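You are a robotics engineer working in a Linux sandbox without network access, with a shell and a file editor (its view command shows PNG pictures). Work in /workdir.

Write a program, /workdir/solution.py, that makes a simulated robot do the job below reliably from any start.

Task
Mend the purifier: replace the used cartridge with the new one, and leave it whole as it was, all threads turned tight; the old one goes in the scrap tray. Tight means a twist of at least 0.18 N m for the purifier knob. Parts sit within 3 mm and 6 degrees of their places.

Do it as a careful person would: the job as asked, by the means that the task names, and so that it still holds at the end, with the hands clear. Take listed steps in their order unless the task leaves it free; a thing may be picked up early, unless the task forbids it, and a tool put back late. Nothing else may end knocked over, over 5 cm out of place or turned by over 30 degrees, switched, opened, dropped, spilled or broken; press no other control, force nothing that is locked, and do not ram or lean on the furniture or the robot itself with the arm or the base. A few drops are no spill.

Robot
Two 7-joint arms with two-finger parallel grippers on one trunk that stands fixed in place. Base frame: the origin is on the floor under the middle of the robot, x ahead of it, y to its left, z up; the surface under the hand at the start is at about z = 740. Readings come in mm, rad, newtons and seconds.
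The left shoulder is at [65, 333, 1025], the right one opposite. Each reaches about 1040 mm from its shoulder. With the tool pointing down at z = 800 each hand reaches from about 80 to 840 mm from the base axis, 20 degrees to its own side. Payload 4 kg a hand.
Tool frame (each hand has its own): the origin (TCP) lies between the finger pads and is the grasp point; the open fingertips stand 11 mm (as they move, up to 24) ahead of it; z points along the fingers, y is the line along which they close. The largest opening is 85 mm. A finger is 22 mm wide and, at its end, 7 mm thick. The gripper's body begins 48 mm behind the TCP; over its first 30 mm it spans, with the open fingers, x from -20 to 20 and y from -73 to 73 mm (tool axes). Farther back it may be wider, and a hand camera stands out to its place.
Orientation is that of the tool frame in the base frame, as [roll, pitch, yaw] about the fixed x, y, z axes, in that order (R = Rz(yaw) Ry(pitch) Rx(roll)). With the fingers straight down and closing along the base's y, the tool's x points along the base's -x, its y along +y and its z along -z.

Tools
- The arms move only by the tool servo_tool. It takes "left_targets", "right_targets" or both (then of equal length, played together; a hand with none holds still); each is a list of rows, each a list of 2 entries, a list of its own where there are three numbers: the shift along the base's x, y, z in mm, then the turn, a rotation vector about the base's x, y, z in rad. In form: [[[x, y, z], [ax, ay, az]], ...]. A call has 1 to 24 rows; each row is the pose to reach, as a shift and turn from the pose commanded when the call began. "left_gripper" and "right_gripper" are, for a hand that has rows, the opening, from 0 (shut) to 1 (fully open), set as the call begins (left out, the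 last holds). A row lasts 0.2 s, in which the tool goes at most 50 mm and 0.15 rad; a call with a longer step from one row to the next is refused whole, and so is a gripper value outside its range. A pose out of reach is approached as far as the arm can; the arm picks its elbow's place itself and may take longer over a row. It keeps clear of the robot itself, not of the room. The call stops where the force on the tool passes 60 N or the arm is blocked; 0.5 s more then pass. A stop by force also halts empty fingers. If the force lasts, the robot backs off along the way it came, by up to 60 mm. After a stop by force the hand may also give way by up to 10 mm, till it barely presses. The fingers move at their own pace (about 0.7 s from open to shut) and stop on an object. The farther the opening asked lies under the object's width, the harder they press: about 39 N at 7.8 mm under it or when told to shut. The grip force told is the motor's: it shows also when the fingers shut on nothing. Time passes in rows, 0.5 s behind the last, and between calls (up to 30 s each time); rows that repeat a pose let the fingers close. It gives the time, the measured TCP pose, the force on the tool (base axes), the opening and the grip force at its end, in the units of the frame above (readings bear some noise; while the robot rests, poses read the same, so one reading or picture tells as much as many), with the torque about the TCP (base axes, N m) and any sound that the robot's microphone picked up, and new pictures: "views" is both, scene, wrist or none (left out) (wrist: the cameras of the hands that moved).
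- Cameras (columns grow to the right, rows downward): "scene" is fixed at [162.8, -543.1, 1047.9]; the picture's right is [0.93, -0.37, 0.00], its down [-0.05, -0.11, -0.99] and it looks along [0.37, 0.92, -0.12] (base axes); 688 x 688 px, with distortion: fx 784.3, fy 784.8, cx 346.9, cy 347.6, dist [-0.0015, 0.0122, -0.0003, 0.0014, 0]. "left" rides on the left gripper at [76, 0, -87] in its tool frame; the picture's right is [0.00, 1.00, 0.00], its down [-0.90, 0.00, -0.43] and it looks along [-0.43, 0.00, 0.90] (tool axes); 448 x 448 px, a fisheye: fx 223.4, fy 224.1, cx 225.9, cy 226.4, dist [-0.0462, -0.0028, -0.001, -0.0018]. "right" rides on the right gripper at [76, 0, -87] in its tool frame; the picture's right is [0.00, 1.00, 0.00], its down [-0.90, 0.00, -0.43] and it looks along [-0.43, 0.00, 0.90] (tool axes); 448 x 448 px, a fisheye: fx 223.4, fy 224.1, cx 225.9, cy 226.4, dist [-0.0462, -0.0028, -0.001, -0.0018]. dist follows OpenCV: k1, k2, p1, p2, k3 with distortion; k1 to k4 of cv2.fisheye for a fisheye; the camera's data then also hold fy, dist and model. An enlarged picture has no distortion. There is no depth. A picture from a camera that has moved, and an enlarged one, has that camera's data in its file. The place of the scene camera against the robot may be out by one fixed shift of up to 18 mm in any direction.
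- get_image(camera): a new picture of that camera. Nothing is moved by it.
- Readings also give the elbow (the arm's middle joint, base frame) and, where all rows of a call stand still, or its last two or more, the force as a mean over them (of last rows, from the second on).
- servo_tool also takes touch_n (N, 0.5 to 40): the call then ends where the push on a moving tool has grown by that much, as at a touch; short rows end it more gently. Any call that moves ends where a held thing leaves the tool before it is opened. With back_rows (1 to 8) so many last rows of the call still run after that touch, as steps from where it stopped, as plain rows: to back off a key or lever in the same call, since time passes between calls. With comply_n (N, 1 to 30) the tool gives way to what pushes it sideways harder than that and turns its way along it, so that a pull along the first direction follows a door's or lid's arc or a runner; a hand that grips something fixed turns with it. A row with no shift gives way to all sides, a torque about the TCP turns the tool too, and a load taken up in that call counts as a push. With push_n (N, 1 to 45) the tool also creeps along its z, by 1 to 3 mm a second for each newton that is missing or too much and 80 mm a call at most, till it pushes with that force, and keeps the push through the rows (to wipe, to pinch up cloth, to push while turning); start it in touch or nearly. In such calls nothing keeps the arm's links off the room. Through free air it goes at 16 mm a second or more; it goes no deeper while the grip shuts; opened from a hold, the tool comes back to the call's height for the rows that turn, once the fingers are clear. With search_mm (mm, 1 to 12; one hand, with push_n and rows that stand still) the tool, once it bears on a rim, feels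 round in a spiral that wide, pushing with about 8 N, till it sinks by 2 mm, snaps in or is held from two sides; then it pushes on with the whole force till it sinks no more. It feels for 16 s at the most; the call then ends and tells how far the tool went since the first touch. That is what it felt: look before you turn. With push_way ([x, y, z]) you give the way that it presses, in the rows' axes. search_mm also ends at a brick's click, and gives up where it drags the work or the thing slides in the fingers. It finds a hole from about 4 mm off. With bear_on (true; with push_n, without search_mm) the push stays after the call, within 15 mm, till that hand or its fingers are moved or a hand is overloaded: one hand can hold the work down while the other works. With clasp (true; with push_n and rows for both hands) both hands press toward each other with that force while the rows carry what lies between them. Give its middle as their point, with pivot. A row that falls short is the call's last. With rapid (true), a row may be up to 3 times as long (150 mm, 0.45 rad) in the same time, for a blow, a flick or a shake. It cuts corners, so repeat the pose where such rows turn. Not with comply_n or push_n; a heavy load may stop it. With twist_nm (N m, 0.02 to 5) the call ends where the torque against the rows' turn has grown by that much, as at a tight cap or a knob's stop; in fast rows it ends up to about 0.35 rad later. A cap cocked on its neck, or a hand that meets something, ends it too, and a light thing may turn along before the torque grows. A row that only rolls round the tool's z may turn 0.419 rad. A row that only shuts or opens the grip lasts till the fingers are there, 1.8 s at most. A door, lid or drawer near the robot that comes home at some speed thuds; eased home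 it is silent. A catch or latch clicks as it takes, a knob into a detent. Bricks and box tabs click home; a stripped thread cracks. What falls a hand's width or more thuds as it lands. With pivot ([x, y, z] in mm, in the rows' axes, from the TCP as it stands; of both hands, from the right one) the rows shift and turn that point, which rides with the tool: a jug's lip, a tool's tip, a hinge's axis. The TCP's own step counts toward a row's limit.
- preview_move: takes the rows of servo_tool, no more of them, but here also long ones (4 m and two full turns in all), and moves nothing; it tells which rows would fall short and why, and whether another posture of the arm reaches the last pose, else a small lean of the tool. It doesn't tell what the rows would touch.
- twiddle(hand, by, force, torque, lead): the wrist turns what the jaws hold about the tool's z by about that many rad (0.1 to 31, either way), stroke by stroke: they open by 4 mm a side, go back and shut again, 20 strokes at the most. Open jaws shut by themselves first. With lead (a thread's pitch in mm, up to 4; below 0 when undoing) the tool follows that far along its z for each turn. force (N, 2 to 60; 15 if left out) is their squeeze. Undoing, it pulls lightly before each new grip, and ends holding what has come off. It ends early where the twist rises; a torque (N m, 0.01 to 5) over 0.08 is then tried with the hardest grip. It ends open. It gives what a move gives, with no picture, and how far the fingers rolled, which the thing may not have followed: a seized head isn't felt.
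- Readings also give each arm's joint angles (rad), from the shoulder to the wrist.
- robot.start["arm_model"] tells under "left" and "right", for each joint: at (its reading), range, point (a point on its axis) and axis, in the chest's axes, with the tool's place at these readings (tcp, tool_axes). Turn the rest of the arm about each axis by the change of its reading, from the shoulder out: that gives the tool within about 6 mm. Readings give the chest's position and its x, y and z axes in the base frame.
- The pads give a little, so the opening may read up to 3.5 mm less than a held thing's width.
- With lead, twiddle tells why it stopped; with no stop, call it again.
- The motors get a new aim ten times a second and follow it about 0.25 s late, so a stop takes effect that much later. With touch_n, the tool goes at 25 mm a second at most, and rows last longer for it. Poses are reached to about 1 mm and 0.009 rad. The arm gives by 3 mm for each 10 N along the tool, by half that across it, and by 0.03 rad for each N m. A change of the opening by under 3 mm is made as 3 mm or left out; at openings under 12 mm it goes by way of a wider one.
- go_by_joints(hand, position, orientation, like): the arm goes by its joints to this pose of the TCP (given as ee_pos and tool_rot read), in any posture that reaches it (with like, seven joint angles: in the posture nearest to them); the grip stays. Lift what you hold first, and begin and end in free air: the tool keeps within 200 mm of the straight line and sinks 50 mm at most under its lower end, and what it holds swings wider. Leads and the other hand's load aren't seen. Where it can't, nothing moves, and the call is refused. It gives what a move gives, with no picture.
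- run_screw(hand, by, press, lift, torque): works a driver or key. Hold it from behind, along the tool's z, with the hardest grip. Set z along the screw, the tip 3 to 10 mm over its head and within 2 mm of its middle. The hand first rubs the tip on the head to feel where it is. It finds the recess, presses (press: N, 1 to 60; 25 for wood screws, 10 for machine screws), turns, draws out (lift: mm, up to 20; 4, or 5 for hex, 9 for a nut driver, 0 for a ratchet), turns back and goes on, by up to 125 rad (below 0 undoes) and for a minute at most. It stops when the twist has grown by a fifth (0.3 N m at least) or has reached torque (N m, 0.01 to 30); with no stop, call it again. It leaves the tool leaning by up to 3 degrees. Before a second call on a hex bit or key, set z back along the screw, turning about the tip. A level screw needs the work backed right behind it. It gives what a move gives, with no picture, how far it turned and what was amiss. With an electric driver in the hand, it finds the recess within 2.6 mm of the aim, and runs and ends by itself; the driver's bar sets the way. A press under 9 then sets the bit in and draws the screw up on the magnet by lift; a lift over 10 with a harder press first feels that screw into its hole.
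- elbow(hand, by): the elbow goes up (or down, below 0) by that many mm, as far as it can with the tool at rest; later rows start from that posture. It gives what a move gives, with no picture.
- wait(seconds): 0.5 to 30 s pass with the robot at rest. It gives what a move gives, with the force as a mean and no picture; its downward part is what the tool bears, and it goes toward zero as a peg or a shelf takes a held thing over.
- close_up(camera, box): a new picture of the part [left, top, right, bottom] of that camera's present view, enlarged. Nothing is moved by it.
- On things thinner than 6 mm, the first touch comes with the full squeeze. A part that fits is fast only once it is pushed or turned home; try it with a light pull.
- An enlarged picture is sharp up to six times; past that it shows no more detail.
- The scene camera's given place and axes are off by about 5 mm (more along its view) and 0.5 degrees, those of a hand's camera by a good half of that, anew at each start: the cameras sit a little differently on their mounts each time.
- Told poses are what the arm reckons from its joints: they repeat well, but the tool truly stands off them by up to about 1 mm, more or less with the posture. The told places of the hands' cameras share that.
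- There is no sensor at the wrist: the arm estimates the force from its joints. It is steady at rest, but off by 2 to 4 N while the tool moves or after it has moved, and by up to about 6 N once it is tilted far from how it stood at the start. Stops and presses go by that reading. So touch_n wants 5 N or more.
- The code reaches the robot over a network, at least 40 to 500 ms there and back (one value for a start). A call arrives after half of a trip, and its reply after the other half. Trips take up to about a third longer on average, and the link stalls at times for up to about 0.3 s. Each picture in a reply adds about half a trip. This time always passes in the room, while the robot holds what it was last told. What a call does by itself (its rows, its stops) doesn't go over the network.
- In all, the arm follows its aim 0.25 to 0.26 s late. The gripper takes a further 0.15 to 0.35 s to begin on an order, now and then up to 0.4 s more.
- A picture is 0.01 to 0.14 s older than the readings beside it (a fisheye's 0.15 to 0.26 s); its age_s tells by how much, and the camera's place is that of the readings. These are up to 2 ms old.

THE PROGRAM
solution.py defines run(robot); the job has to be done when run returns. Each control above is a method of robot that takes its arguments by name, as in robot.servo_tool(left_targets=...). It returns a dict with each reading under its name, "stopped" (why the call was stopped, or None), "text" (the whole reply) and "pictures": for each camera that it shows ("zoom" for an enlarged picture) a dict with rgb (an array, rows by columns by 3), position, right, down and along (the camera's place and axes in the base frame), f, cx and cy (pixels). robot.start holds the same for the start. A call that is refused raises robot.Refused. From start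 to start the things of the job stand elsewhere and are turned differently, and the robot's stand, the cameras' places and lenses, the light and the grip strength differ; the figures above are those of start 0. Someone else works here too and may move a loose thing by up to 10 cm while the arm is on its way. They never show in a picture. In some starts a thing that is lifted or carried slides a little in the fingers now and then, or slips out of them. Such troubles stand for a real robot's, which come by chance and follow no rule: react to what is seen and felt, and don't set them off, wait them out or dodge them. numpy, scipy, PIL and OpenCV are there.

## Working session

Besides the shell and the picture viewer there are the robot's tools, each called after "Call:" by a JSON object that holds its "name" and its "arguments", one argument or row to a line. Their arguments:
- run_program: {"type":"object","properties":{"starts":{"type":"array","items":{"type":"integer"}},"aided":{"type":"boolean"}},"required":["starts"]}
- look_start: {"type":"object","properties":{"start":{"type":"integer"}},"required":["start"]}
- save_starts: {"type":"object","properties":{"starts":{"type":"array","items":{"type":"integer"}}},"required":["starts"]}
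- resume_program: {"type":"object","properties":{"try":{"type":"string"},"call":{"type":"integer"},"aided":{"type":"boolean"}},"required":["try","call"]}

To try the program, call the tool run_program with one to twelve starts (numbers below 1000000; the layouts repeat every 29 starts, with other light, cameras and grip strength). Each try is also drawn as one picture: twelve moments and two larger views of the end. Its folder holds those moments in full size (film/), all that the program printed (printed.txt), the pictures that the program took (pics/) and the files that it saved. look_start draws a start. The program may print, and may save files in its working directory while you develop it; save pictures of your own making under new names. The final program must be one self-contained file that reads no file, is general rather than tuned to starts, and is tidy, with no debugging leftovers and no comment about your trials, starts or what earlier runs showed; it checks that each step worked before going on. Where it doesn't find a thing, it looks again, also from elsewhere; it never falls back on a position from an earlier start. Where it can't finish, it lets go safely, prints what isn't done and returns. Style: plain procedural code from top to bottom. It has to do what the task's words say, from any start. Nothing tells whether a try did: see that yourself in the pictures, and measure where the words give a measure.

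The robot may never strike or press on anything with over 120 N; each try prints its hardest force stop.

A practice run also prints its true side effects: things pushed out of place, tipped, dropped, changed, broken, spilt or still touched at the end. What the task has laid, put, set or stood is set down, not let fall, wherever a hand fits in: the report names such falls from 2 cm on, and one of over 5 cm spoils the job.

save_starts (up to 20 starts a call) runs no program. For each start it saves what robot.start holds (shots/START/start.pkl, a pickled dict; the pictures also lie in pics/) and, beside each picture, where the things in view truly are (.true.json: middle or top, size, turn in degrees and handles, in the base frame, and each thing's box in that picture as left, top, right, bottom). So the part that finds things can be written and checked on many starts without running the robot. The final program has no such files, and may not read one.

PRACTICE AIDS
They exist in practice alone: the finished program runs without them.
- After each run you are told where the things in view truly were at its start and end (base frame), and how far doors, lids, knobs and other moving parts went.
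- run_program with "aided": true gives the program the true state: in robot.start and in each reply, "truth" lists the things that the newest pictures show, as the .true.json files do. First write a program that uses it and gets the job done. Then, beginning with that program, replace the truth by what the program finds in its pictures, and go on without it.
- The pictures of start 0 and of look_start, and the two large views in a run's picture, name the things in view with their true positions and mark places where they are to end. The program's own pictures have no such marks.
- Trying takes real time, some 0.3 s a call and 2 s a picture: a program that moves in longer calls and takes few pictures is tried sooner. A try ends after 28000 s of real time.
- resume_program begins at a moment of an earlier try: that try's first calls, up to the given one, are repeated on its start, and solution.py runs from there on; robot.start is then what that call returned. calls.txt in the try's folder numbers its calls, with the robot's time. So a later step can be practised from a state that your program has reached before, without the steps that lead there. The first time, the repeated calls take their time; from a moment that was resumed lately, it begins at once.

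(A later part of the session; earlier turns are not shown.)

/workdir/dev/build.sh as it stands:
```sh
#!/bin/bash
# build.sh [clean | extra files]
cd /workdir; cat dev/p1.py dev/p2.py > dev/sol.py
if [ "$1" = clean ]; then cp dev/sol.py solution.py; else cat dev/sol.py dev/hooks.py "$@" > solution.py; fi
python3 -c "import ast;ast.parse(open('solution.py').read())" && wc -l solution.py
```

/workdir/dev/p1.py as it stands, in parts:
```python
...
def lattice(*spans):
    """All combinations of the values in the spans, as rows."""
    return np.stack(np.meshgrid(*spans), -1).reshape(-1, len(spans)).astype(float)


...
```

```bash
cd /workdir; cat dev/p2.py | tail -n +421
```

```text
    set_fingers(job, 0.0)
    if not holds(job, name):
        raise Setback(f"the fingers didn't shut on the {name}")
    note_held(job, name)
    rise(job)


def unscrew_knob(job):
    """Turn the knob off its thread and lift it."""
    pose = reach_round(job, KNOB, [bearing(job.places[FOOT]) - 1.2, 0.0])
    for turns in range(2, 14, 2):
        job.reading = job.robot.twiddle(hand="left", by=-4 * np.pi, force=20, lead=-PITCH)
        if holds(job, KNOB):
            note_held(job, KNOB)
            return rise(job)
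        if job.reading["stopped"]:
            break
        go(job, np.append(pose[:3] + min(turns * PITCH, THREAD) * UP, [hand_pose(job)[3], 0.0]))
    raise Setback("the knob didn't come off")


def seat_for(job, name, goal):
    """Where the held part's top is to end, looked at afresh, and the heading to bring it there."""
    part = PARTS[name]
    if goal is not None:
        top = at_height(job.places[goal], TABLE + (part.seat if goal == FOOT else part.height + TRAY_FLOOR))
        stance = choose_stance(job, top, name, [job.lean])
        return at_height(locate(job, goal, stance), top[2]), stance[0]
    pose = parking_pose(job, name, [(0.0, TABLE + part.height + part.grip, job.lean)])
    bare = on_circles([("table", radius, 0.9) for radius in np.arange(5, part.radius + 12, 8)], TABLE)
    if match(look_down(job, pose[:3], pose[3:]), bare, pose[None]) < 0.9:
        raise Setback(f"the spot for the {name} is taken")
    return at_height(pose, TABLE + part.height), pose[3]


def put_down(job, name, goal):
    """Lower the held part onto the rod (goal FOOT), into the tray or (goal None) onto the table."""
    part = PARTS[name]
    top, heading = seat_for(job, name, goal)
    on_thread = name == KNOB and goal == FOOT
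    if on_thread:
        top = top + THREAD * UP

    def pose_at(z):
        return np.append(at_height(top, z) - tool_axes(heading, job.lean) @ job.hold, [heading, job.lean])

    go(job, with_height(pose_at(top[2]), travel_height(name)))
    job.hold, job.lean = see_between_fingers(job, name, job.lean)
    go(job, with_height(pose_at(top[2]), travel_height(name)))
    if goal == FOOT:
        for _ in range(2):
            go(job, pose_at(ROD_TOP + 6 + part.height), step=10.0)
    if feel_down(job, pose_at(top[2] + 4)) > 3 and goal == FOOT:
        job.reading = job.robot.servo_tool(left_targets=[[[0, 0, 0], [0, 0, 0]]] * 3, push_n=8, search_mm=4,
                                           push_way=[0, 0, -1])
        top = at_height(tool_frame(job)[0] + tool_frame(job)[1] @ job.hold, top[2])
        feel_down(job, pose_at(top[2] + 4))
    miss = feel_down(job, pose_at(top[2] - 9), step=1.5) - 9
    if not -8 < miss < (3 if goal == FOOT else 7):
        raise Setback(f"the {name} didn't come to rest where it should ({miss:.0f} mm off)")
    job.held = None
    job.done.add((name, goal))
    if goal == FOOT:
        job.built.append(name)
    else:
        job.places[name] = top
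    if not on_thread:
        set_fingers(job, 2 * part.radius + 20)
        rise(job)


def run_knob_down(job):
    """Turn the knob down its thread till it meets the housing."""
    if not holds(job, KNOB) or abs(job.lean) > 0.04:
        set_fingers(job, 60.0)
        rise(job)
        reach_round(job, KNOB, [bearing(job.places[FOOT]), 0.0])
    seat = place_of(job, KNOB) + PARTS[KNOB].grip * UP
    for turns in range(2, 10, 2):
        job.reading = job.robot.twiddle(hand="left", by=4 * np.pi, force=20, torque=0.08, lead=PITCH)
        if job.reading["stopped"]:
            break
        go(job, np.append(seat + max(THREAD - turns * PITCH, 0) * UP, [hand_pose(job)[3], 0.0]))
    go(job, np.append(seat, [bearing(seat) + 0.4, 0.0]), left_gripper=60 / 85)
    if see_between_fingers(job, KNOB, 0.0)[0][2] < PARTS[KNOB].grip - THREAD / 2:
        job.done.remove((KNOB, FOOT))
        raise Setback("the knob stopped short of its seat")


def turn_a_little(job, **options):
    """Turn the hand clockwise by a small step. Returns the twist that it then feels."""
    rows = [[[0, 0, 0], [0, 0, -0.017 * i]] for i in (1, 2, 3)]
    job.reading = job.robot.servo_tool(left_targets=rows, **options)
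    return job.reading["left_torque"][2]


def tighten_knob(job):
    """Turn the knob on by small steps till its twist is well over tight.

    The hand bears on it meanwhile, or the foot would spin on the table. The twist is felt only
    roughly, so means are compared with those of the same steps with open fingers.
    """
    idle, twists = np.mean([turn_a_little(job) for _ in range(6)]), []
    set_fingers(job, 0.0)
    if not holds(job, KNOB):
        raise Setback("the fingers didn't shut on the knob")
    push = 0.33 * job.reading["left_gripper_force"]
    while len(twists) < 18 and (len(twists) < 9 or np.mean(twists[-4:]) < 2 * TIGHT):
        twists.append(turn_a_little(job, push_n=push) - idle)
    set_fingers(job, 60.0)
    rise(job)
    if np.mean(twists[-4:]) < TIGHT:
        raise Setback("the knob doesn't feel tight")


def look_at(job, name):
    return locate(job, name, choose_stance(job, place_of(job, name), name))


def in_tray(job, point):
    return np.linalg.norm((point - locate(job, TRAY, hand_pose(job)[3:]))[:2]) < IN_TRAY


def bring(job, name, goal):
    """Take the part to its goal, unless it was put there already, and see that it stands there."""
    if goal == TRAY and job.fell_in_tray:
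        return
    if (name, goal) not in job.done:
        if name == KNOB and name in job.built:
            unscrew_knob(job)
        elif job.held != name:
            pick_up(job, name)
        put_down(job, name, goal)
    if (name, goal) == (KNOB, FOOT):
        run_knob_down(job)
        tighten_knob(job)
    top = look_at(job, name)
    if goal == TRAY and not in_tray(job, top):
        job.done.remove((name, goal))
        raise Setback(f"the {name} isn't in the {TRAY}")


def get_ready(job):
    """Move the right hand aside and bring the left one over the table."""
    aside = np.array([380.0, -300.0, 1120.0])
    shift = aside - job.reading["right_ee_pos"]
    count = int(np.linalg.norm(shift) / 40) + 1
    job.reading = job.robot.servo_tool(right_targets=[[(shift * (i + 1) / count).tolist(), [0, 0, 0]]
                                                      for i in range(count)])
    if np.linalg.norm(aside - job.reading["right_ee_pos"]) > 30:
        raise Stuck("the right hand doesn't get out of the way")
    job.reading = job.robot.go_by_joints(hand="left", position=[460, 280, 1080], orientation=[np.pi, 0, 0],
                                         like=[0.15, 0.2, 0.0, 1.5, 0.0, 1.45, 0.15])


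def find_things(job):
    """Search the table for the purifier, the new cartridge and the tray."""
    job.places = {name: BEFORE_ARM + PARTS[name].height * UP for name in (FOOT, NEW, TRAY)}
    survey(job, job.places, near=350.0)
    if job.lost:
        raise Setback(f"the {job.lost[0]} doesn't show")
    calibrate(job)
    job.ground = job.free | cells_of_things(job, 15)


# ---------------------------------------------------------------- when a step goes wrong

def release(job):
    """Lower what the hand holds till it bears on something, open the fingers and take them clear."""
    name = job.held
    if name and holds(job, name):
        feel_down(job, with_height(hand_pose(job), TABLE + 18), step=3.0)
    job.held = None
    set_fingers(job, 2 * PARTS[name].radius + 20 if name else 85.0)
    rise(job)


def stands(job, name, on_rod):
    """Whether the part stands upright on the rod, or else on the table where it was last seen."""
    if on_rod and name not in job.built:
        job.built.append(name)
    try:
        look_at(job, name)
    except Setback:
        if on_rod:
            job.built.remove(name)
            job.done.discard((name, FOOT))
        return False
    if on_rod:
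        job.places.pop(name, None)
    return True


def look_near(job, name, point):
    """A picture from over the point or, if the arm doesn't get there, from a little aside; else None."""
    leans = [-0.25 if point[0] < NEAREST else 0.0]
    for spot in point + np.outer([0.0, 0.2, 0.4, 0.6], BEFORE_ARM - point):
        with suppress(Setback):
            return look_down(job, spot, choose_stance(job, at_height(spot, ROD_TOP), name, leans))


def see_lying(job, name, pictures):
    """The middle of a part that lies on its side, and the way in which its top points."""
    part = PARTS[name]
    cells = ndimage.binary_erosion(job.ground, iterations=2) & ~cells_of_things(job, 0.6 * part.radius, but=TRAY)
    untried = cells.copy()
    for reach in (200, 300, np.inf, np.inf):
        guess, _, score = find_lying(pictures, name, untried & cells_near([job.fell_from], reach))
        if score < 0.5:
            continue
        untried &= ~cells_near([guess], 30)
        job.free |= job.ground & cells_near([guess], part.height / 2 + part.radius)
        closer = look_near(job, name, guess)
        if closer:
            middle, angle, score = find_lying(closer, name, cells_near([guess], 30))
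            if score > 0.65 and cells[cell_index(middle[None])]:
                break
    else:
        raise Setback(f"the {name} doesn't show anywhere within reach")
    ends = np.array([angle, angle + np.pi])
    if name in (HOUSING, KNOB):
        return middle, top_end(enlarge(job, middle, part.height / 2 + 24), name, middle, ends)
    return middle, ends[np.argmax([(middle - job.fell_from) @ way(end) for end in ends])]


def swing_to(job, pose):
    """Go over the pose at the height of travel, with the hand upright on the way."""
    for waypoint in (straightened(job, hand_pose(job)), straightened(job, pose), pose):
        go(job, with_height(waypoint, travel_height(job.held)))


def shift_part(job, name, start, end, side):
    """Take the part with the hand in the pose start and set it down with the hand in the pose end.

    side: 1 if the part's top, when it lies, points along the hand's heading, else -1.
    """
    set_fingers(job, 2 * PARTS[name].radius + 18)
    swing_to(job, start)
    if feel_down(job, start) > 4:
        raise Setback(f"the fingers met something over the {name}")
    set_fingers(job, 0.0)
    if not holds(job, name):
        raise Setback(f"the fingers didn't shut on the {name}")
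    job.held = name
    for pose in (end, start):
        try:
            rise(job)
            swing_to(job, pose)
            break
        except Setback:
            job.setbacks.append(pose)
    pose = hand_pose(job)
    job.fell_from = pose[:3] - 80 * side * way(pose[3])
    job.places[name] = at_height(pose, TABLE + PARTS[name].height)
    release(job)


def roll_aside(job, name, middle, angle):
    """Roll a lying part toward more room and easier reach, under the tips of the shut fingers."""
    room = np.minimum(CELL * ndimage.distance_transform_edt(job.free & ~cells_of_things(job, 0)), 30)

    def appeal(side):
        path = middle + np.outer([35, 50, 65], way(side))
        return room[cell_index(path)].mean() - 0.1 * np.linalg.norm(path[1] - BEFORE_ARM)

    toward = max(angle + np.pi * np.array([-0.5, 0.5]), key=appeal)
    heights, outline, options = reliefs(job), hand_outline(None), []
    for turn, lean, behind in lattice(np.arange(8) * np.pi / 4, [0.0, -0.3, 0.3, -0.55, 0.55, -0.85, 0.85], [0.6, 0.25]):
        heading = nearest_turn(toward + turn, bearing(middle))
        lowest_edge = tool_axes(heading, lean) @ [-11 * np.sign(lean), 0, 23]
        point = middle + PARTS[name].radius * (0.5 * UP - behind * way(toward))
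        pose = np.append(point - lowest_edge, [heading, lean])
        options.append((awkwardness(job, heights, outline, pose) + 20 * abs(lean) - 50 * behind, pose))
    pose, = cheapest(options, f"the {name} lies out of reach")
    set_fingers(job, 0.0)
    swing_to(job, pose)
    feel_down(job, with_height(pose, pose[2] + 20))
    feel_down(job, pose, step=1.5, force=5.0)
    move(job, hand_pose(job) + np.append(40 * way(toward), [0, 0]), step=4.0)
    rise(job)


def tip_over(job, name, middle, angle, haste):
    """Stand up a part that lies with its top toward the angle; lay one on its head (angle None) on its side.

    The hand takes it leaning one way and sets it down leaning the other. Where it has too little
    room for that (haste: how little will do), the part is only moved to a better place.
    """
    part = PARTS[name]
    if angle is None:       # low, high: the TCP over the table, before and after; ahead: its offset from the middle
        angles, low, high, ahead, tip = np.arange(0, 6.2, 0.3), part.height + 3, part.radius + 8, 8.0, 0.9 * TIP
    else:
        angles, low, high = [angle], part.radius + 8, max(part.height - 15, 26.0)
        ahead, tip = max(part.height / 2 - 15, 6.0), part.tip * TIP
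    plain = lattice(np.linspace(-0.7, 0.7, 5) * (part.height / 2 - 5), [0.0, -0.25, 0.25, -0.5, 0.5])
    heights, outline, options = reliefs(job), hand_outline(name), []
    for toward, side in lattice(angles, [1, -1]):
        leans = tip[::int(side)]
        heading = nearest_turn(toward + (side < 0) * np.pi, bearing(middle))
        for shift, lean in [(ahead, leans[0]), *plain]:
            pose = np.append(at_height(middle + shift * way(toward), TABLE + low), [heading, lean])
            cost = awkwardness(job, heights, outline, pose)
            if cost < 2 * CRAMPED:
                cost = 2 * cost - haste if lean == leans[0] else cost + 5 * abs(lean) + 0.02 * abs(shift)
                options.append((cost, pose, shift, side, leans))
    if angle is not None and not options:
        return roll_aside(job, name, middle, angle)
    start, shift, side, leans = cheapest(options, f"the {name} lies out of reach")
    if start[4] == leans[0]:
        end = parking_pose(job, name, [(0.0, TABLE + high, leans[1])])
    else:
        grips = [(side * shift, TABLE + low, start[4]), (side * ahead, TABLE + low, leans[0])]
        end = parking_pose(job, name, grips, part.height / 2)
    shift_part(job, name, start, end, side)


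def recover(job, name):
    """Get the hand clear, look over the table again, and see that the part is held or stands upright."""
    if job.held and not holds(job, job.held):
        job.fell_from = tool_frame(job)[0]
        job.held = None
    if not job.held:
        set_fingers(job, 85.0)
    for haste in (15, 30, 45, 60, 75):
        if not job.held and name not in job.built:
            job.places.setdefault(name, at_height(job.fell_from, TABLE + PARTS[name].height))
        pictures = survey(job, [name])
        if job.held:
            return
        if name in job.places and name not in job.lost and stands(job, name, False):
            middle, angle = job.places[name], None
            if name != KNOB or not shows_hole(enlarge(job, middle, 30), middle):
                return
            job.free |= job.ground & cells_near([job.places.pop(name)], 35)
        else:
            job.places.pop(name, None)
            if stands(job, name, True):
                return
            middle, angle = see_lying(job, name, pictures)
            if name == USED and in_tray(job, middle):
                job.fell_in_tray = True
                return
        tip_over(job, name, middle, angle, haste)
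    raise Setback(f"the {name} won't stand up")


def persist(job, step, *arguments):
    """Do the step; after a setback, recover the part that it handles and try it again."""
    for attempt in range(8):
        try:
            if attempt and arguments:
                recover(job, arguments[0])
            return step(job, *arguments)
        except (Setback, job.robot.Refused) as setback:
            reason = str(setback)
            job.setbacks.append(hand_pose(job))
            print("Setback:", reason)
    raise Stuck(reason)


def let_go(job):
    """Stand what the hand holds on the table, or else on what lies under it, and take the hand clear."""
    with suppress(Setback, Stuck, job.robot.Refused):
        if job.held:
            rise(job)
            put_down(job, job.held, None)
    with suppress(Setback, job.robot.Refused):
        release(job)


# ---------------------------------------------------------------- the job

def new_job(robot):
    """What the program knows: at first only how the purifier is built and the hand's camera."""
    job = SimpleNamespace(
        robot=robot, reading=robot.start,
        lens=None, mount=np.zeros(6),               # the camera in the tool frame, and the error of its place
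        surveys=0, front=0.0, wall=np.inf,
        free=None, ground=True,                     # the map's cells that are bare table, and those that ever were
        places={}, lost=[], spout=0.0,              # what stands on the table, and what the last survey missed
        built=[USED, RING, HOUSING, KNOB],          # the parts on the rod, from the foot up
        held=None, hold=None, lean=0.0,             # the part in the hand, and how it sits there
        done=set(), setbacks=[], fell_from=np.zeros(3), fell_in_tray=False)
    position, axes = tool_frame(job)
    lens = robot.start["pictures"]["left"]
    job.lens = dict(lens, position=(lens["position"] - position) @ axes,
                    **{axis: lens[axis] @ axes for axis in ("right", "down", "along")})
    return job


def run(robot):
    job = new_job(robot)
    steps = [(KNOB, None), (HOUSING, None), (RING, None), (USED, TRAY),
             (NEW, FOOT), (RING, FOOT), (HOUSING, FOOT), (KNOB, FOOT), (USED, TRAY)]
    try:
        persist(job, get_ready)
        persist(job, find_things)
        while steps:
            persist(job, bring, *steps[0])
            steps.pop(0)
        print("Done: the new cartridge is in, the knob is tight and the used cartridge is in the tray.")
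    except Stuck as reason:
        let_go(job)
        left = dict.fromkeys(f"{name} to the {goal or 'table'}" for name, goal in steps)
        print(f"Stopped, as {reason}. Not done:", ", ".join(left))
```

```bash
cd /workdir; dev/build.sh; cat dev/hooks.py; cat dev/el.py; awk 'length>120{print FILENAME": "FNR}' dev/p1.py dev/p2.py
```

```text
1328 solution.py


# ================= development hooks (not part of the final program)
import pickle as _pk, time as _tm, traceback as _tb
np.set_printoptions(precision=2, suppress=True, linewidth=220)
_LOG, _REC, _ST = [], [], dict(n=0, truth={}, clock=0)
_TN = {KNOB: 'purifier knob', HOUSING: 'purifier housing', RING: 'seal ring', USED: 'used cartridge', NEW: 'new cartridge', FOOT: 'purifier foot', TRAY: 'scrap tray'}
def _log(*a):
    _LOG.append(f"{_ST['n']:3d} {_ST['clock']:6.1f} " + ' '.join(str(x) for x in a))
class _Robot:
    def __init__(s, r): s.r = r; s.start = r.start; s.Refused = r.Refused
    def __getattr__(s, k):
        def f(**kw):
            r = getattr(s.r, k)(**kw); _ST['n'] += 1
            T = {t['name']: t for t in r.get('truth', []) if 'centre' in t}
            if r.get('pictures'): _ST['truth'] = T
            if 'left_ee_pos' in r:
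                _ST['clock'] = r['clock']; _ST['tcp'] = (r['left_ee_pos'], r['left_tool_rot'], r['left_gripper_width'])
                ex = [l[:150].split('; the commanded')[0].replace('the force on the tool changed by as much as was asked', 'TOUCH') for l in r['text'].split('\n') if l and not l.startswith(('clock', 'left_', 'right_', 'chest', 'left joints allow', 'right joints allow'))]
                o = {a: b for a, b in kw.items() if 'targets' not in a and a != 'hand'}
                _log('   ', k[:5], len(kw.get('left_targets', [])), o or '', r['left_ee_pos'], r['left_tool_rot'], 'F', r['left_force'], 'Tz', r['left_torque'][2], 'w', r['left_gripper_width'], r['left_gripper_force'], 'j', r['left_joint angles'], 'el', r['left_elbow'], ex or '')
            return r
        return f
def _true(name):
    t = _ST['truth'].get(_TN[name])
    return None if t is None else (np.array(list(t['centre'][:2]) + [t['foot_top_z'][1]], float), t['tilt'], t['yaw'])
def _wrap(fn, show):
    g = globals()[fn]
    def w(*a, **k):
        try: r = g(*a, **k)
        except Exception as e:
            _log(fn, 'raised', type(e).__name__, e); raise
        show(r, *a, **k); return r
    globals()[fn] = w
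def _fit(r, picture, name, top, axes, shifts, tilts=(0.0,), held=False):
    t = _true(name); p = top + axes @ r[0][:3]
    _log('  fit', name, 'held' if held else '', r[0], 'share %.2f' % r[1], 'at', p, 'err', None if t is None else (p - t[0], t[1]))
    _REC.append(dict(n=_ST['n'], pic=picture, tcp=_ST.get('tcp'), name=name, top=top, axes=axes, tilts=tilts, held=held, res=r, true=t))
_wrap('fit_rims', _fit)
_wrap('best_match', lambda r, pics, looks, cells: len(looks[-1][1]) != 8 and _log('  match', len(pics), looks[0][0], looks[-1][0], cells.sum(), '->', r[0], '%.2f' % r[1]))
_FISH = []
_wrap('take_picture', lambda r, job: _FISH.append(dict(n=_ST['n'], shot=r, held=job.held, built=list(job.built), places=dict(job.places), tint=None, truth=dict(_ST['truth']), tcp=_ST['tcp'])))
_wrap('locate', lambda r, job, name, st: _log('LOCATE', name, r, 'true', _true(name)))
_wrap('solve_mount', lambda r, *a: _log('MOUNT', r[0][:3], r[0][3:] * 1000, r[1], 'miss %.2f' % r[2]))
_wrap('choose_stance', lambda r, job, top, name, *a: _log('STANCE', name, top, np.array(r)))
_wrap('see_between_fingers', lambda r, job, name, lean: _log('HOLD', name, r[0], '%.3f' % r[1]))
_wrap('survey', lambda r, job, *a, **k: _log('SURVEY', job.places, 'front', job.front, 'wall', job.wall, 'spout %.0f' % np.degrees(job.spout), 'true', {n: _true(n) for n in job.places}))
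_wrap('bring', lambda r, job, name, goal: _log('BROUGHT', name, goal, {n: _true(n) for n in (name, FOOT)}))
_wrap("go", lambda *a, **k: None)
def _tk(r, job):
    job.robot.get_image(camera='left'); k = _true(KNOB); f = _true(FOOT)
    if k and f: _log('TIGHT rel', (k[2] - f[2] + 180) % 360 - 180, k, f)
_wrap('tighten_knob', _tk)
_wrap('find_lying', lambda r, pics, name, cells: _log('LYING', name, r[0], '%.0f %.2f' % (np.degrees(r[1]), r[2]), _ST['truth'].get(_TN[name])))
_wrap('see_lying', lambda r, job, name, pics: _log('TOP toward %.0f' % np.degrees(r[1])))
_wrap('parking_pose', lambda r, job, name, *a: _log('PARK', name, r))
_wrap('shift_part', lambda r, job, name, a, b, c: _log('SHIFTED', name, a, b))
_wrap('run_knob_down', lambda r, job: _tk(r, job))
_run = run
def run(robot):
    try: _run(_Robot(robot))
    except Exception: print(_tb.format_exc()[-900:]); _log(_tb.format_exc())
    print([l[-160:] for l in _LOG if 'leant' in l][:2] or 'no arm contact')
    open('log.txt', 'w').write('\n'.join(_LOG) + '\n'); _pk.dump(_REC, open('rec.pkl', 'wb')); _pk.dump(_FISH, open('fish.pkl', 'wb'))
_JOBS = {}
def _snap(r, job, *a, **k):
    _JOBS[_ST['n']] = _pk.dumps({k: v for k, v in vars(job).items() if k not in ('robot', 'reading', 'lens', 'free')})
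_wrap('bring', _snap); _wrap('find_things', _snap); _wrap('note_held', _snap)
_STEPS = [(KNOB, None), (HOUSING, None), (RING, None), (USED, TRAY), (NEW, FOOT), (RING, FOOT), (HOUSING, FOOT), (KNOB, FOOT), (USED, TRAY)]
def _restore(robot, state):
    robot.start = dict(robot.start, pictures=robot.get_image(camera='left')['pictures'])
    job = new_job(robot); job.reading = robot.wait(seconds=0.5); vars(job).update(state)
    return job
_run1 = run
def run(robot):
    _run1(robot); _pk.dump(_JOBS, open('jobs.pkl', 'wb'))
import glob,re,sys,numpy as np
for f in sorted(glob.glob(f'/workdir/runs/{sys.argv[1]}*/log.txt')):
    t=open(f).read(); w=re.search(r'wall ([0-9.]+)',t)
    if not w: continue
    w=float(w.group(1)); el=np.array([[float(x) for x in m.split(',')] for m in re.findall(r'el \[([^\]]*)\]',t)])[1:]
    sh=[float(x) for x in re.findall(r'share ([0-9.]+)',t)]
    print(f.split('/')[-2], 'wall',w,'least room', int(w-el[:,1].max()), 'elbow calls',t.count('elbow 0'),'out of reach',len([l for l in t.split('\n') if 'out of reach' in l and 'servo' in l]),'shares',np.sort(sh)[:3],'tight',re.findall(r'TIGHT rel ([-0-9.]+)',t))
dev/p2.py: 688
```

```bash
cd /workdir; python3 - <<'E'
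s=open('dev/p2.py').read()
old="""    for turn, lean, behind in lattice(np.arange(8) * np.pi / 4, [0.0, -0.3, 0.3, -0.55, 0.55, -0.85, 0.85], [0.6, 0.25]):
"""
new="""    leans = [0.0, -0.3, 0.3, -0.55, 0.55, -0.85, 0.85]
    for turn, lean, behind in lattice(np.arange(8) * np.pi / 4, leans, [0.6, 0.25]):
"""
assert old in s
open('dev/p2.py','w').write(s.replace(old,new))
E
dev/build.sh; awk 'length>120{print FILENAME": "FNR}' dev/p1.py dev/p2.py
```

```text
1329 solution.py
```

Call:
{"name": "run_program", "arguments": {
  "starts": [1038,1039,1045,1046,1043,1048,211,230],
  "aided": true
}}

```text
start 1038: the program ran to its end; ended at 875 s after 299 calls; force stops 0; side effects: none; picture: runs/064_start1038/film.png
truly, at the start (base frame, mm): purifier foot middle [380.0, 131.0, 808.0], turned -141.0 degrees; new cartridge middle [530.0, 332.0, 780.0], turned -96.0 degrees; purifier housing middle [377.0, 149.0, 813.0], turned -141.0 degrees; purifier knob middle [377.0, 149.0, 876.0], turned -141.0 degrees; scrap tray top [516.0, 445.0, 744.0], turned -79.0 degrees; scrap tray middle [516.0, 445.0, 755.0], turned -79.0 degrees; water basin middle [397.0, -65.0, 760.0], turned -90.0 degrees; noodle strainer middle [569.0, -65.0, 761.0], turned -90.0 degrees; battery middle [507.0, -160.0, 765.0], turned -90.0 degrees; water pump middle [347.0, -195.0, 766.0], turned -90.0 degrees; battery cover middle [442.0, -195.0, 755.0], turned -90.0 degrees; battery middle [507.0, -230.0, 765.0], turned -90.0 degrees; dipping cup middle [582.0, -168.0, 762.0], turned -90.0 degrees
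truly, at the end (base frame, mm): purifier foot middle [381.0, 132.0, 808.0], turned -140.0 degrees; purifier housing middle [377.0, 149.0, 813.0], turned -147.0 degrees; purifier knob middle [377.0, 149.0, 876.0], turned 52.0 degrees; used cartridge middle [516.0, 447.0, 784.0], turned -97.0 degrees; scrap tray top [516.0, 445.0, 744.0], turned -79.0 degrees; scrap tray middle [516.0, 445.0, 755.0], turned -79.0 degrees; leaflet middle [731.0, 248.0, 873.0], turned -88.0 degrees; battery cover middle [442.0, -195.0, 755.0], turned -90.0 degrees; water pump middle [347.0, -195.0, 766.0], turned -90.0 degrees; battery middle [507.0, -230.0, 765.0], turned -90.0 degrees; battery middle [507.0, -160.0, 765.0], turned -90.0 degrees; pump spout middle [578.0, -237.0, 753.0], turned 80.0 degrees; dipping cup middle [582.0, -168.0, 762.0], turned -90.0 degrees; water basin middle [397.0, -65.0, 760.0], turned -90.0 degrees
Setback: the housing doesn't show between the fingers
Done: the new cartridge is in, the knob is tight and the used cartridge is in the tray.
no arm contact

start 1039: the program ran to its end; ended at 876 s after 269 calls; force stops 0; side effects: none; picture: runs/064_start1039/film.png
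truly, at the start (base frame, mm): purifier foot middle [388.0, 61.0, 808.0], turned -114.0 degrees; new cartridge middle [496.0, 250.0, 780.0], turned -101.0 degrees; purifier housing middle [377.0, 74.0, 813.0], turned -114.0 degrees; purifier knob middle [377.0, 74.0, 876.0], turned -114.0 degrees; scrap tray top [472.0, 392.0, 744.0], turned -177.0 degrees; water basin middle [397.0, -115.0, 760.0], turned -90.0 degrees; battery middle [507.0, -210.0, 765.0], turned -90.0 degrees; water pump middle [347.0, -245.0, 766.0], turned -90.0 degrees; noodle strainer middle [569.0, -115.0, 761.0], turned -90.0 degrees; battery cover middle [442.0, -245.0, 755.0], turned -90.0 degrees; battery middle [507.0, -280.0, 765.0], turned -90.0 degrees; dipping cup middle [582.0, -218.0, 762.0], turned -90.0 degrees; scrap tray middle [472.0, 392.0, 755.0], turned -177.0 degrees; pump spout middle [578.0, -286.0, 753.0], turned 80.0 degrees
truly, at the end (base frame, mm): purifier foot middle [388.0, 60.0, 808.0], turned -115.0 degrees; purifier housing middle [377.0, 74.0, 813.0], turned -113.0 degrees; purifier knob middle [377.0, 74.0, 876.0], turned 117.0 degrees; used cartridge middle [473.0, 393.0, 784.0], turned -56.0 degrees; scrap tray top [472.0, 392.0, 744.0], turned -177.0 degrees; scrap tray middle [472.0, 392.0, 755.0], turned -177.0 degrees; battery cover middle [442.0, -245.0, 755.0], turned -90.0 degrees; water pump middle [347.0, -245.0, 766.0], turned -90.0 degrees; battery middle [507.0, -280.0, 765.0], turned -90.0 degrees; leaflet middle [747.0, 200.0, 873.0], turned -95.0 degrees; battery middle [507.0, -210.0, 765.0], turned -90.0 degrees; water basin middle [397.0, -115.0, 760.0], turned -90.0 degrees; pump spout middle [578.0, -286.0, 753.0], turned 80.0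 degrees; dipping cup middle [582.0, -218.0, 762.0], turned -90.0 degrees
Done: the new cartridge is in, the knob is tight and the used cartridge is in the tray.
no arm contact

start 1045: the program ran to its end; ended at 1249 s after 542 calls; force stops 0; side effects: none; picture: runs/064_start1045/film.png
truly, at the start (base frame, mm): purifier foot middle [433.0, 45.0, 808.0], turned -78.0 degrees; new cartridge middle [564.0, 280.0, 780.0], turned -88.0 degrees; purifier housing middle [416.0, 50.0, 813.0], turned -78.0 degrees; purifier knob middle [416.0, 50.0, 876.0], turned -78.0 degrees; scrap tray top [517.0, 376.0, 744.0], turned 30.0 degrees; water basin middle [397.0, -115.0, 760.0], turned -90.0 degrees; battery middle [507.0, -210.0, 765.0], turned -90.0 degrees; noodle strainer middle [569.0, -115.0, 761.0], turned -90.0 degrees; scrap tray middle [517.0, 376.0, 755.0], turned 30.0 degrees; battery cover middle [442.0, -245.0, 755.0], turned -90.0 degrees; dipping cup middle [582.0, -218.0, 762.0], turned -90.0 degrees; battery middle [507.0, -280.0, 765.0], turned -90.0 degrees; water pump middle [347.0, -245.0, 766.0], turned -90.0 degrees; pump spout middle [578.0, -287.0, 753.0], turned 80.0 degrees; leaflet middle [715.0, 193.0, 873.0], turned -89.0 degrees
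truly, at the end (base frame, mm): purifier foot middle [433.0, 45.0, 808.0], turned -78.0 degrees; purifier housing middle [416.0, 50.0, 813.0], turned -162.0 degrees; purifier knob middle [416.0, 50.0, 876.0], turned 8.0 degrees; used cartridge middle [519.0, 377.0, 784.0], turned -24.0 degrees; scrap tray top [517.0, 376.0, 744.0], turned 30.0 degrees; scrap tray middle [517.0, 376.0, 755.0], turned 30.0 degrees; leaflet middle [715.0, 193.0, 873.0], turned -89.0 degrees; battery cover middle [442.0, -245.0, 755.0], turned -90.0 degrees; water pump middle [347.0, -245.0, 766.0], turned -90.0 degrees; battery middle [507.0, -280.0, 765.0], turned -90.0 degrees; battery middle [507.0, -210.0, 765.0], turned -90.0 degrees; water basin middle [397.0, -115.0, 760.0], turned -90.0 degrees; pump spout middle [578.0, -287.0, 753.0], turned 80.0 degrees; dipping cup middle [582.0, -218.0, 762.0], turned -90.0 degrees
Setback: the housing slipped out of the fingers
Setback: the new cartridge doesn't show between the fingers
Done: the new cartridge is in, the knob is tight and the used cartridge is in the tray.
no arm contact

start 1046: the program ran to its end; ended at 823 s after 300 calls; force stops 0; side effects: none; picture: runs/064_start1046/film.png
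truly, at the start (base frame, mm): purifier foot middle [449.0, 67.0, 808.0], turned -139.0 degrees; new cartridge middle [599.0, 251.0, 780.0], turned -100.0 degrees; purifier housing middle [446.0, 84.0, 813.0], turned -139.0 degrees; purifier knob middle [445.0, 84.0, 876.0], turned -139.0 degrees; scrap tray top [440.0, 375.0, 744.0], turned -18.0 degrees; water basin middle [397.0, -115.0, 760.0], turned -90.0 degrees; battery middle [507.0, -210.0, 765.0], turned -90.0 degrees; noodle strainer middle [569.0, -115.0, 761.0], turned -90.0 degrees; battery cover middle [442.0, -245.0, 755.0], turned -90.0 degrees; scrap tray middle [440.0, 375.0, 755.0], turned -18.0 degrees; dipping cup middle [582.0, -218.0, 762.0], turned -90.0 degrees; battery middle [507.0, -280.0, 765.0], turned -90.0 degrees; water pump middle [347.0, -245.0, 766.0], turned -90.0 degrees; pump spout middle [578.0, -287.0, 753.0], turned 80.0 degrees
truly, at the end (base frame, mm): purifier foot middle [450.0, 67.0, 808.0], turned -139.0 degrees; purifier housing middle [446.0, 85.0, 813.0], turned -139.0 degrees; purifier knob middle [446.0, 85.0, 876.0], turned -97.0 degrees; used cartridge middle [440.0, 377.0, 784.0], turned -100.0 degrees; scrap tray top [440.0, 375.0, 744.0], turned -18.0 degrees; scrap tray middle [440.0, 375.0, 755.0], turned -18.0 degrees; battery cover middle [442.0, -245.0, 755.0], turned -90.0 degrees; water pump middle [347.0, -245.0, 766.0], turned -90.0 degrees; battery middle [507.0, -280.0, 765.0], turned -90.0 degrees; battery middle [507.0, -210.0, 765.0], turned -90.0 degrees; water basin middle [397.0, -115.0, 760.0], turned -90.0 degrees; pump spout middle [578.0, -287.0, 753.0], turned 80.0 degrees; dipping cup middle [582.0, -218.0, 762.0], turned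 -90.0 degrees
Setback: the seal ring slipped out of the fingers
Done: the new cartridge is in, the knob is tight and the used cartridge is in the tray.
no arm contact

start 1043: the program ran to its end; ended at 811 s after 259 calls; force stops 0; side effects: none; picture: runs/064_start1043/film.png
truly, at the start (base frame, mm): purifier foot middle [583.0, 151.0, 808.0], turned -82.0 degrees; new cartridge middle [554.0, 375.0, 780.0], turned -87.0 degrees; purifier housing middle [567.0, 157.0, 813.0], turned -82.0 degrees; purifier knob middle [567.0, 157.0, 876.0], turned -82.0 degrees; scrap tray top [453.0, 415.0, 744.0], turned 19.0 degrees; tall post middle [547.0, -588.0, 811.0], turned -90.0 degrees; tall post middle [592.0, -588.0, 811.0], turned -90.0 degrees; medium post middle [502.0, -588.0, 791.0], turned -90.0 degrees; medium post middle [457.0, -588.0, 791.0], turned -90.0 degrees; post rack middle [502.0, -588.0, 751.0], turned -90.0 degrees; scrap tray middle [453.0, 415.0, 755.0], turned 19.0 degrees; leaflet middle [816.0, -390.0, 873.0], turned -90.0 degrees
truly, at the end (base frame, mm): purifier foot middle [583.0, 151.0, 808.0], turned -82.0 degrees; purifier housing middle [566.0, 157.0, 813.0], turned -81.0 degrees; purifier knob middle [567.0, 157.0, 876.0], turned 169.0 degrees; used cartridge middle [454.0, 417.0, 784.0], turned -58.0 degrees; scrap tray top [453.0, 415.0, 744.0], turned 19.0 degrees; scrap tray middle [453.0, 415.0, 755.0], turned 19.0 degrees; water pump middle [397.0, -145.0, 766.0], turned -90.0 degrees; battery cover middle [492.0, -145.0, 755.0], turned -90.0 degrees; battery middle [557.0, -180.0, 765.0], turned -90.0 degrees; battery middle [557.0, -110.0, 765.0], turned -90.0 degrees; medium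 post middle [457.0, -588.0, 791.0], turned -90.0 degrees; leaflet middle [815.0, 314.0, 873.0], turned -88.0 degrees
Done: the new cartridge is in, the knob is tight and the used cartridge is in the tray.
no arm contact

start 1048: the program ran to its end; ended at 850 s after 295 calls; force stops 0; side effects: none; picture: runs/064_start1048/film.png
truly, at the start (base frame, mm): purifier foot middle [695.0, 92.0, 808.0], turned -95.0 degrees; new cartridge middle [696.0, 339.0, 780.0], turned -86.0 degrees; purifier housing middle [680.0, 101.0, 813.0], turned -95.0 degrees; purifier knob middle [680.0, 101.0, 876.0], turned -95.0 degrees; scrap tray top [545.0, 388.0, 744.0], turned -12.0 degrees; water pump middle [497.0, -195.0, 766.0], turned -90.0 degrees; water basin middle [547.0, -65.0, 760.0], turned -90.0 degrees; battery cover middle [592.0, -195.0, 755.0], turned -90.0 degrees; battery middle [657.0, -160.0, 765.0], turned -90.0 degrees; battery middle [657.0, -230.0, 765.0], turned -90.0 degrees; scrap tray middle [545.0, 388.0, 755.0], turned -12.0 degrees; noodle strainer middle [719.0, -65.0, 761.0], turned -90.0 degrees; dipping cup middle [732.0, -168.0, 762.0], turned -90.0 degrees
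truly, at the end (base frame, mm): purifier foot middle [695.0, 92.0, 808.0], turned -95.0 degrees; purifier housing middle [681.0, 102.0, 813.0], turned -77.0 degrees; purifier knob middle [680.0, 101.0, 876.0], turned -41.0 degrees; used cartridge middle [547.0, 389.0, 784.0], turned -69.0 degrees; scrap tray top [546.0, 388.0, 744.0], turned -12.0 degrees; scrap tray middle [546.0, 388.0, 755.0], turned -12.0 degrees; water pump middle [497.0, -195.0, 766.0], turned -90.0 degrees; battery cover middle [592.0, -195.0, 755.0], turned -90.0 degrees
Setback: the seal ring slipped out of the fingers
Done: the new cartridge is in, the knob is tight and the used cartridge is in the tray.
no arm contact

start 211: the program ran to its end; ended at 825 s after 269 calls; force stops 0; side effects: none; picture: runs/064_start211/film.png
truly, at the start (base frame, mm): purifier foot middle [626.0, 101.0, 808.0], turned -123.0 degrees; new cartridge middle [699.0, 241.0, 780.0], turned -119.0 degrees; purifier housing middle [618.0, 116.0, 813.0], turned -123.0 degrees; purifier knob middle [618.0, 116.0, 876.0], turned -123.0 degrees; scrap tray top [573.0, 346.0, 744.0], turned 143.0 degrees; scrap tray middle [573.0, 346.0, 755.0], turned 143.0 degrees; water basin middle [597.0, -115.0, 760.0], turned -90.0 degrees; water pump middle [547.0, -245.0, 766.0], turned -90.0 degrees; battery cover middle [642.0, -245.0, 755.0], turned -90.0 degrees
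truly, at the end (base frame, mm): purifier foot middle [626.0, 101.0, 808.0], turned -123.0 degrees; purifier housing middle [618.0, 116.0, 813.0], turned -123.0 degrees; purifier knob middle [618.0, 116.0, 876.0], turned -78.0 degrees; used cartridge middle [575.0, 346.0, 784.0], turned -101.0 degrees; scrap tray top [573.0, 346.0, 744.0], turned 143.0 degrees; scrap tray middle [573.0, 346.0, 755.0], turned 143.0 degrees; water pump middle [547.0, -245.0, 766.0], turned -90.0 degrees; battery cover middle [642.0, -245.0, 755.0], turned -90.0 degrees
Done: the new cartridge is in, the knob is tight and the used cartridge is in the tray.
no arm contact

start 230: the program ran to its end; ended at 110 s after 99 calls; force stops 0; side effects: none; picture: runs/064_start230/film.png
truly, at the start (base frame, mm): purifier foot middle [652.0, 185.0, 808.0], turned -124.0 degrees; new cartridge middle [805.0, 353.0, 780.0], turned -108.0 degrees; purifier housing middle [644.0, 201.0, 813.0], turned -124.0 degrees; purifier knob middle [644.0, 201.0, 876.0], turned -124.0 degrees; scrap tray top [686.0, 413.0, 744.0], turned -77.0 degrees; water pump middle [547.0, -145.0, 766.0], turned -90.0 degrees; water basin middle [597.0, -15.0, 760.0], turned -90.0 degrees
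truly, at the end (base frame, mm): purifier foot middle [652.0, 185.0, 808.0], turned -124.0 degrees; new cartridge middle [805.0, 353.0, 780.0], turned -108.0 degrees; purifier housing middle [644.0, 201.0, 813.0], turned -124.0 degrees; purifier knob middle [644.0, 201.0, 876.0], turned -124.0 degrees; scrap tray top [686.0, 413.0, 744.0], turned -77.0 degrees; water basin middle [597.0, -15.0, 760.0], turned -90.0 degrees; water pump middle [547.0, -145.0, 766.0], turned -90.0 degrees
Setback: the foot doesn't show
Setback: the knob doesn't show where it was
Setback: the knob doesn't show where it was
Setback: the foot doesn't show
Setback: the knob doesn't show where it was
Setback: the knob doesn't show where it was
Setback: the knob doesn't show where it was
Setback: the knob doesn't show where it was
Stopped, as the knob doesn't show where it was. Not done: knob to the table, housing to the table, seal ring to the table, used cartridge to the scrap tray, new cartridge to the foot, seal ring to the foot, housing to the foot, knob to the foot
no arm contact
```

```bash
cd /workdir; python3 dev/el.py 064; grep -v '^ *[0-9]* *[0-9.]*     ' runs/064_start230/log.txt | cut -c1-420 | head -70; cat dev/t63.py
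```

```text
064_start1038 wall 541.0 least room 135 elbow calls 3 out of reach 0 shares [0.16 0.64 0.75] tight ['-148.0', '-168.0']
064_start1039 wall 484.0 least room 138 elbow calls 5 out of reach 0 shares [0.61 0.74 0.75] tight ['-105.0', '-128.0']
064_start1043 wall 604.0 least room 243 elbow calls 0 out of reach 0 shares [0.73 0.75 0.77] tight ['-91.0', '-109.0']
064_start1045 wall 484.0 least room 97 elbow calls 5 out of reach 0 shares [0.19 0.2  0.2 ] tight ['104.0', '86.0']
064_start1046 wall 487.0 least room 146 elbow calls 3 out of reach 0 shares [0.7  0.71 0.73] tight ['62.0', '42.0']
064_start1048 wall 544.0 least room 170 elbow calls 1 out of reach 0 shares [0.58 0.7  0.75] tight ['71.0', '54.0']
064_start211 wall 484.0 least room 143 elbow calls 0 out of reach 0 shares [0.69 0.71 0.71] tight ['66.0', '45.0']
064_start230 wall 604.0 least room 282 elbow calls 0 out of reach 0 shares [] tight []
 15   22.3   match 6 not table not dark 30185 -> [636.71 199.2 ] 0.38
 15   22.3   match 6 not table not dark 54338 -> [636.71 199.2 ] 0.38
 15   22.3   match 6 dark ground 30185 -> [798.59 348.57] 1.04
 15   22.3   match 6 red not red 30185 -> [682.68 407.37] 1.05
 15   22.3 SURVEY {'foot': array([510., 250., 762.]), 'new cartridge': array([798.59, 348.57, 820.  ]), 'scrap tray': array([682.68, 407.37, 770.  ])} front 396.0 wall 604.0 spout 0 true {'foot': (array([652., 185., 875.]), 0, -124.0), 'new cartridge': (array([805., 353., 820.]), 0, -108.0), 'scrap tray': None}
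 15   22.3 find_things raised Setback the foot doesn't show
 24   32.6   match 4 not table not dark 30185 -> [415.79 207.54] 0.76
 24   32.6   match 4 dark ground 30185 -> [798.01 348.78] 1.04
 24   32.6   match 4 red not red 30185 -> [682.01 404.7 ] 1.05
 24   32.6 SURVEY {'foot': array([415.79, 207.54, 762.  ]), 'new cartridge': array([798.01, 348.78, 820.  ]), 'scrap tray': array([682.01, 404.7 , 770.  ])} front 396.0 wall 604.0 spout 166 true {'foot': (array([652., 185., 875.]), 0, -124.0), 'new cartridge': (array([805., 353., 820.]), 0, -108.0), 'scrap tray': None}
 26   35.4   match 1 not table not dark 559 -> [378.37 192.76] 0.70
 28   36.8   match 1 not table not dark 561 -> [353.25 174.11] 0.15
 28   36.8 locate raised Setback the knob doesn't show where it was
 28   36.8 find_things raised Setback the knob doesn't show where it was
 37   45.8   match 4 not table not dark 30185 -> [394.45 297.21] 0.63
 37   45.8   match 4 dark ground 30185 -> [801.15 350.42] 1.00
 37   45.8   match 4 red not red 30185 -> [682.93 409.81] 1.05
 37   45.8 SURVEY {'foot': array([394.45, 297.21, 762.  ]), 'new cartridge': array([801.15, 350.42, 820.  ]), 'scrap tray': array([682.93, 409.81, 770.  ])} front 396.0 wall 604.0 spout 164 true {'foot': (array([652., 185., 875.]), 0, -124.0), 'new cartridge': (array([805., 353., 820.]), 0, -108.0), 'scrap tray': None}
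 39   48.6   match 1 not table not dark 554 -> [367.27 268.  ] 0.37
 39   48.6 locate raised Setback the knob doesn't show where it was
 39   48.6 find_things raised Setback the knob doesn't show where it was
 48   57.3   match 4 not table not dark 30185 -> [643.19 201.74] 0.36
 48   57.3   match 4 not table not dark 54338 -> [643.19 201.74] 0.36
 48   57.3   match 4 dark ground 30185 -> [797.2 349.5] 0.88
 48   57.3   match 4 red not red 30185 -> [681.64 407.16] 1.05
 48   57.3 SURVEY {'foot': array([510., 250., 762.]), 'new cartridge': array([797.2, 349.5, 820. ]), 'scrap tray': array([681.64, 407.16, 770.  ])} front 396.0 wall 604.0 spout 0 true {'foot': (array([652., 185., 875.]), 0, -124.0), 'new cartridge': (array([805., 353., 820.]), 0, -108.0), 'scrap tray': None}
 48   57.3 find_things raised Setback the foot doesn't show
 57   66.4   match 4 not table not dark 30185 -> [395.85 200.34] 0.52
 57   66.4   match 4 dark ground 30185 -> [799.57 349.09] 1.03
 57   66.4   match 4 red not red 30185 -> [682.25 404.68] 1.05
 57   66.4 SURVEY {'foot': array([395.85, 200.34, 762.  ]), 'new cartridge': array([799.57, 349.09, 820.  ]), 'scrap tray': array([682.25, 404.68, 770.  ])} front 396.0 wall 604.0 spout 162 true {'foot': (array([652., 185., 875.]), 0, -124.0), 'new cartridge': (array([805., 353., 820.]), 0, -108.0), 'scrap tray': None}
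 59   69.3   match 1 not table not dark 561 -> [366.84 182.03] 0.46
 61   70.6   match 1 not table not dark 555 -> [346.13 156.25] 0.27
 61   70.6 locate raised Setback the knob doesn't show where it was
 61   70.6 find_things raised Setback the knob doesn't show where it was
 70   80.0   match 4 not table not dark 30185 -> [385.23 203.54] 0.69
 70   80.0   match 4 dark ground 30185 -> [801.26 351.1 ] 1.00
 70   80.0   match 4 red not red 30185 -> [682.89 409.47] 1.05
 70   80.0 SURVEY {'foot': array([385.23, 203.54, 762.  ]), 'new cartridge': array([801.26, 351.1 , 820.  ]), 'scrap tray': array([682.89, 409.47, 770.  ])} front 396.0 wall 604.0 spout 72 true {'foot': (array([652., 185., 875.]), 0, -124.0), 'new cartridge': (array([805., 353., 820.]), 0, -108.0), 'scrap tray': None}
 72   83.1   match 1 not table not dark 554 -> [361.1 176.7] 0.22
 72   83.1 locate raised Setback the knob doesn't show where it was
 72   83.1 find_things raised Setback the knob doesn't show where it was
 81   92.0   match 4 not table not dark 30185 -> [390.03 237.81] 0.46
 81   92.0   match 4 dark ground 30185 -> [799.2  351.67] 0.92
 81   92.0   match 4 red not red 30185 -> [682.44 407.62] 1.05
 81   92.0 SURVEY {'foot': array([390.03, 237.81, 762.  ]), 'new cartridge': array([799.2 , 351.67, 820.  ]), 'scrap tray': array([682.44, 407.62, 770.  ])} front 396.0 wall 604.0 spout 56 true {'foot': (array([652., 185., 875.]), 0, -124.0), 'new cartridge': (array([805., 353., 820.]), 0, -108.0), 'scrap tray': None}
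 83   95.0   match 1 not table not dark 556 -> [361.92 210.44] 0.45
 85   96.1   match 1 not table not dark 559 -> [342.94 183.3 ] 0.15
 85   96.1 locate raised Setback the knob doesn't show where it was
 85   96.1 find_things raised Setback the knob doesn't show where it was
 94  105.0   match 4 not table not dark 30185 -> [392.59 198.19] 0.59
 94  105.0   match 4 dark ground 30185 -> [799.69 349.49] 1.03
 94  105.0   match 4 red not red 30185 -> [682.44 404.94] 1.05
 94  105.0 SURVEY {'foot': array([392.59, 198.19, 762.  ]), 'new cartridge': array([799.69, 349.49, 820.  ]), 'scrap tray': array([682.44, 404.94, 770.  ])} front 396.0 wall 604.0 spout 208 true {'foot': (array([652., 185., 875.]), 0, -124.0), 'new cartridge': (array([805., 353., 820.]), 0, -108.0), 'scrap tray': None}
 96  107.9   match 1 not table not dark 562 -> [363.27 174.02] 0.46
 98  109.0   match 1 not table not dark 561 -> [343.43 152.33] 0.16
 98  109.0 locate raised Setback the knob doesn't show where it was
 98  109.0 find_things raised Setback the knob doesn't show where it was
import sys,pickle,numpy as np,cv2
sys.path.insert(0,'dev')
from sol import *
def show(p):
    m=p['masks']; o=np.zeros(m['seen'].shape+(3,),np.uint8); o[m['seen']>0]=(90,0,90)
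    for k,c in dict(table=(0,140,0),white=(255,255,255),dark=(70,70,70),blue=(0,0,255),tan=(220,180,0),red=(255,0,0)).items(): o[m[k]>0]=c
    o[(m['table']>0)&(m['white']>0)]=(150,255,150)
    return o
F=pickle.load(open(f'runs/{sys.argv[1]}/fish.pkl','rb')); lo,hi=map(int,sys.argv[2:4])
S=[f['shot'] for f in F if lo<=f['n']<=hi]; print([f['n'] for f in F if lo<=f['n']<=hi])
t=table_tone([p for p,_ in S],WORK_AREA); Q=[with_masks(*s,t) for s in S]; print(t)
im=np.vstack([np.hstack([q['rgb'][:270] for q in Q]),np.hstack([show(q)[:270] for q in Q])])
cv2.imwrite('dev/a.png',im[...,::-1])
if len(sys.argv)>4:
    x,y,a=map(float,sys.argv[4:7]); name=sys.argv[7] if len(sys.argv)>7 else NEW
    for q in [Q]+[[q] for q in Q]: print([(l[0],'%.2f'%match(q,[l],np.array([[x,y]]))[0]) for l in lying_looks(name,np.radians(a))])
```

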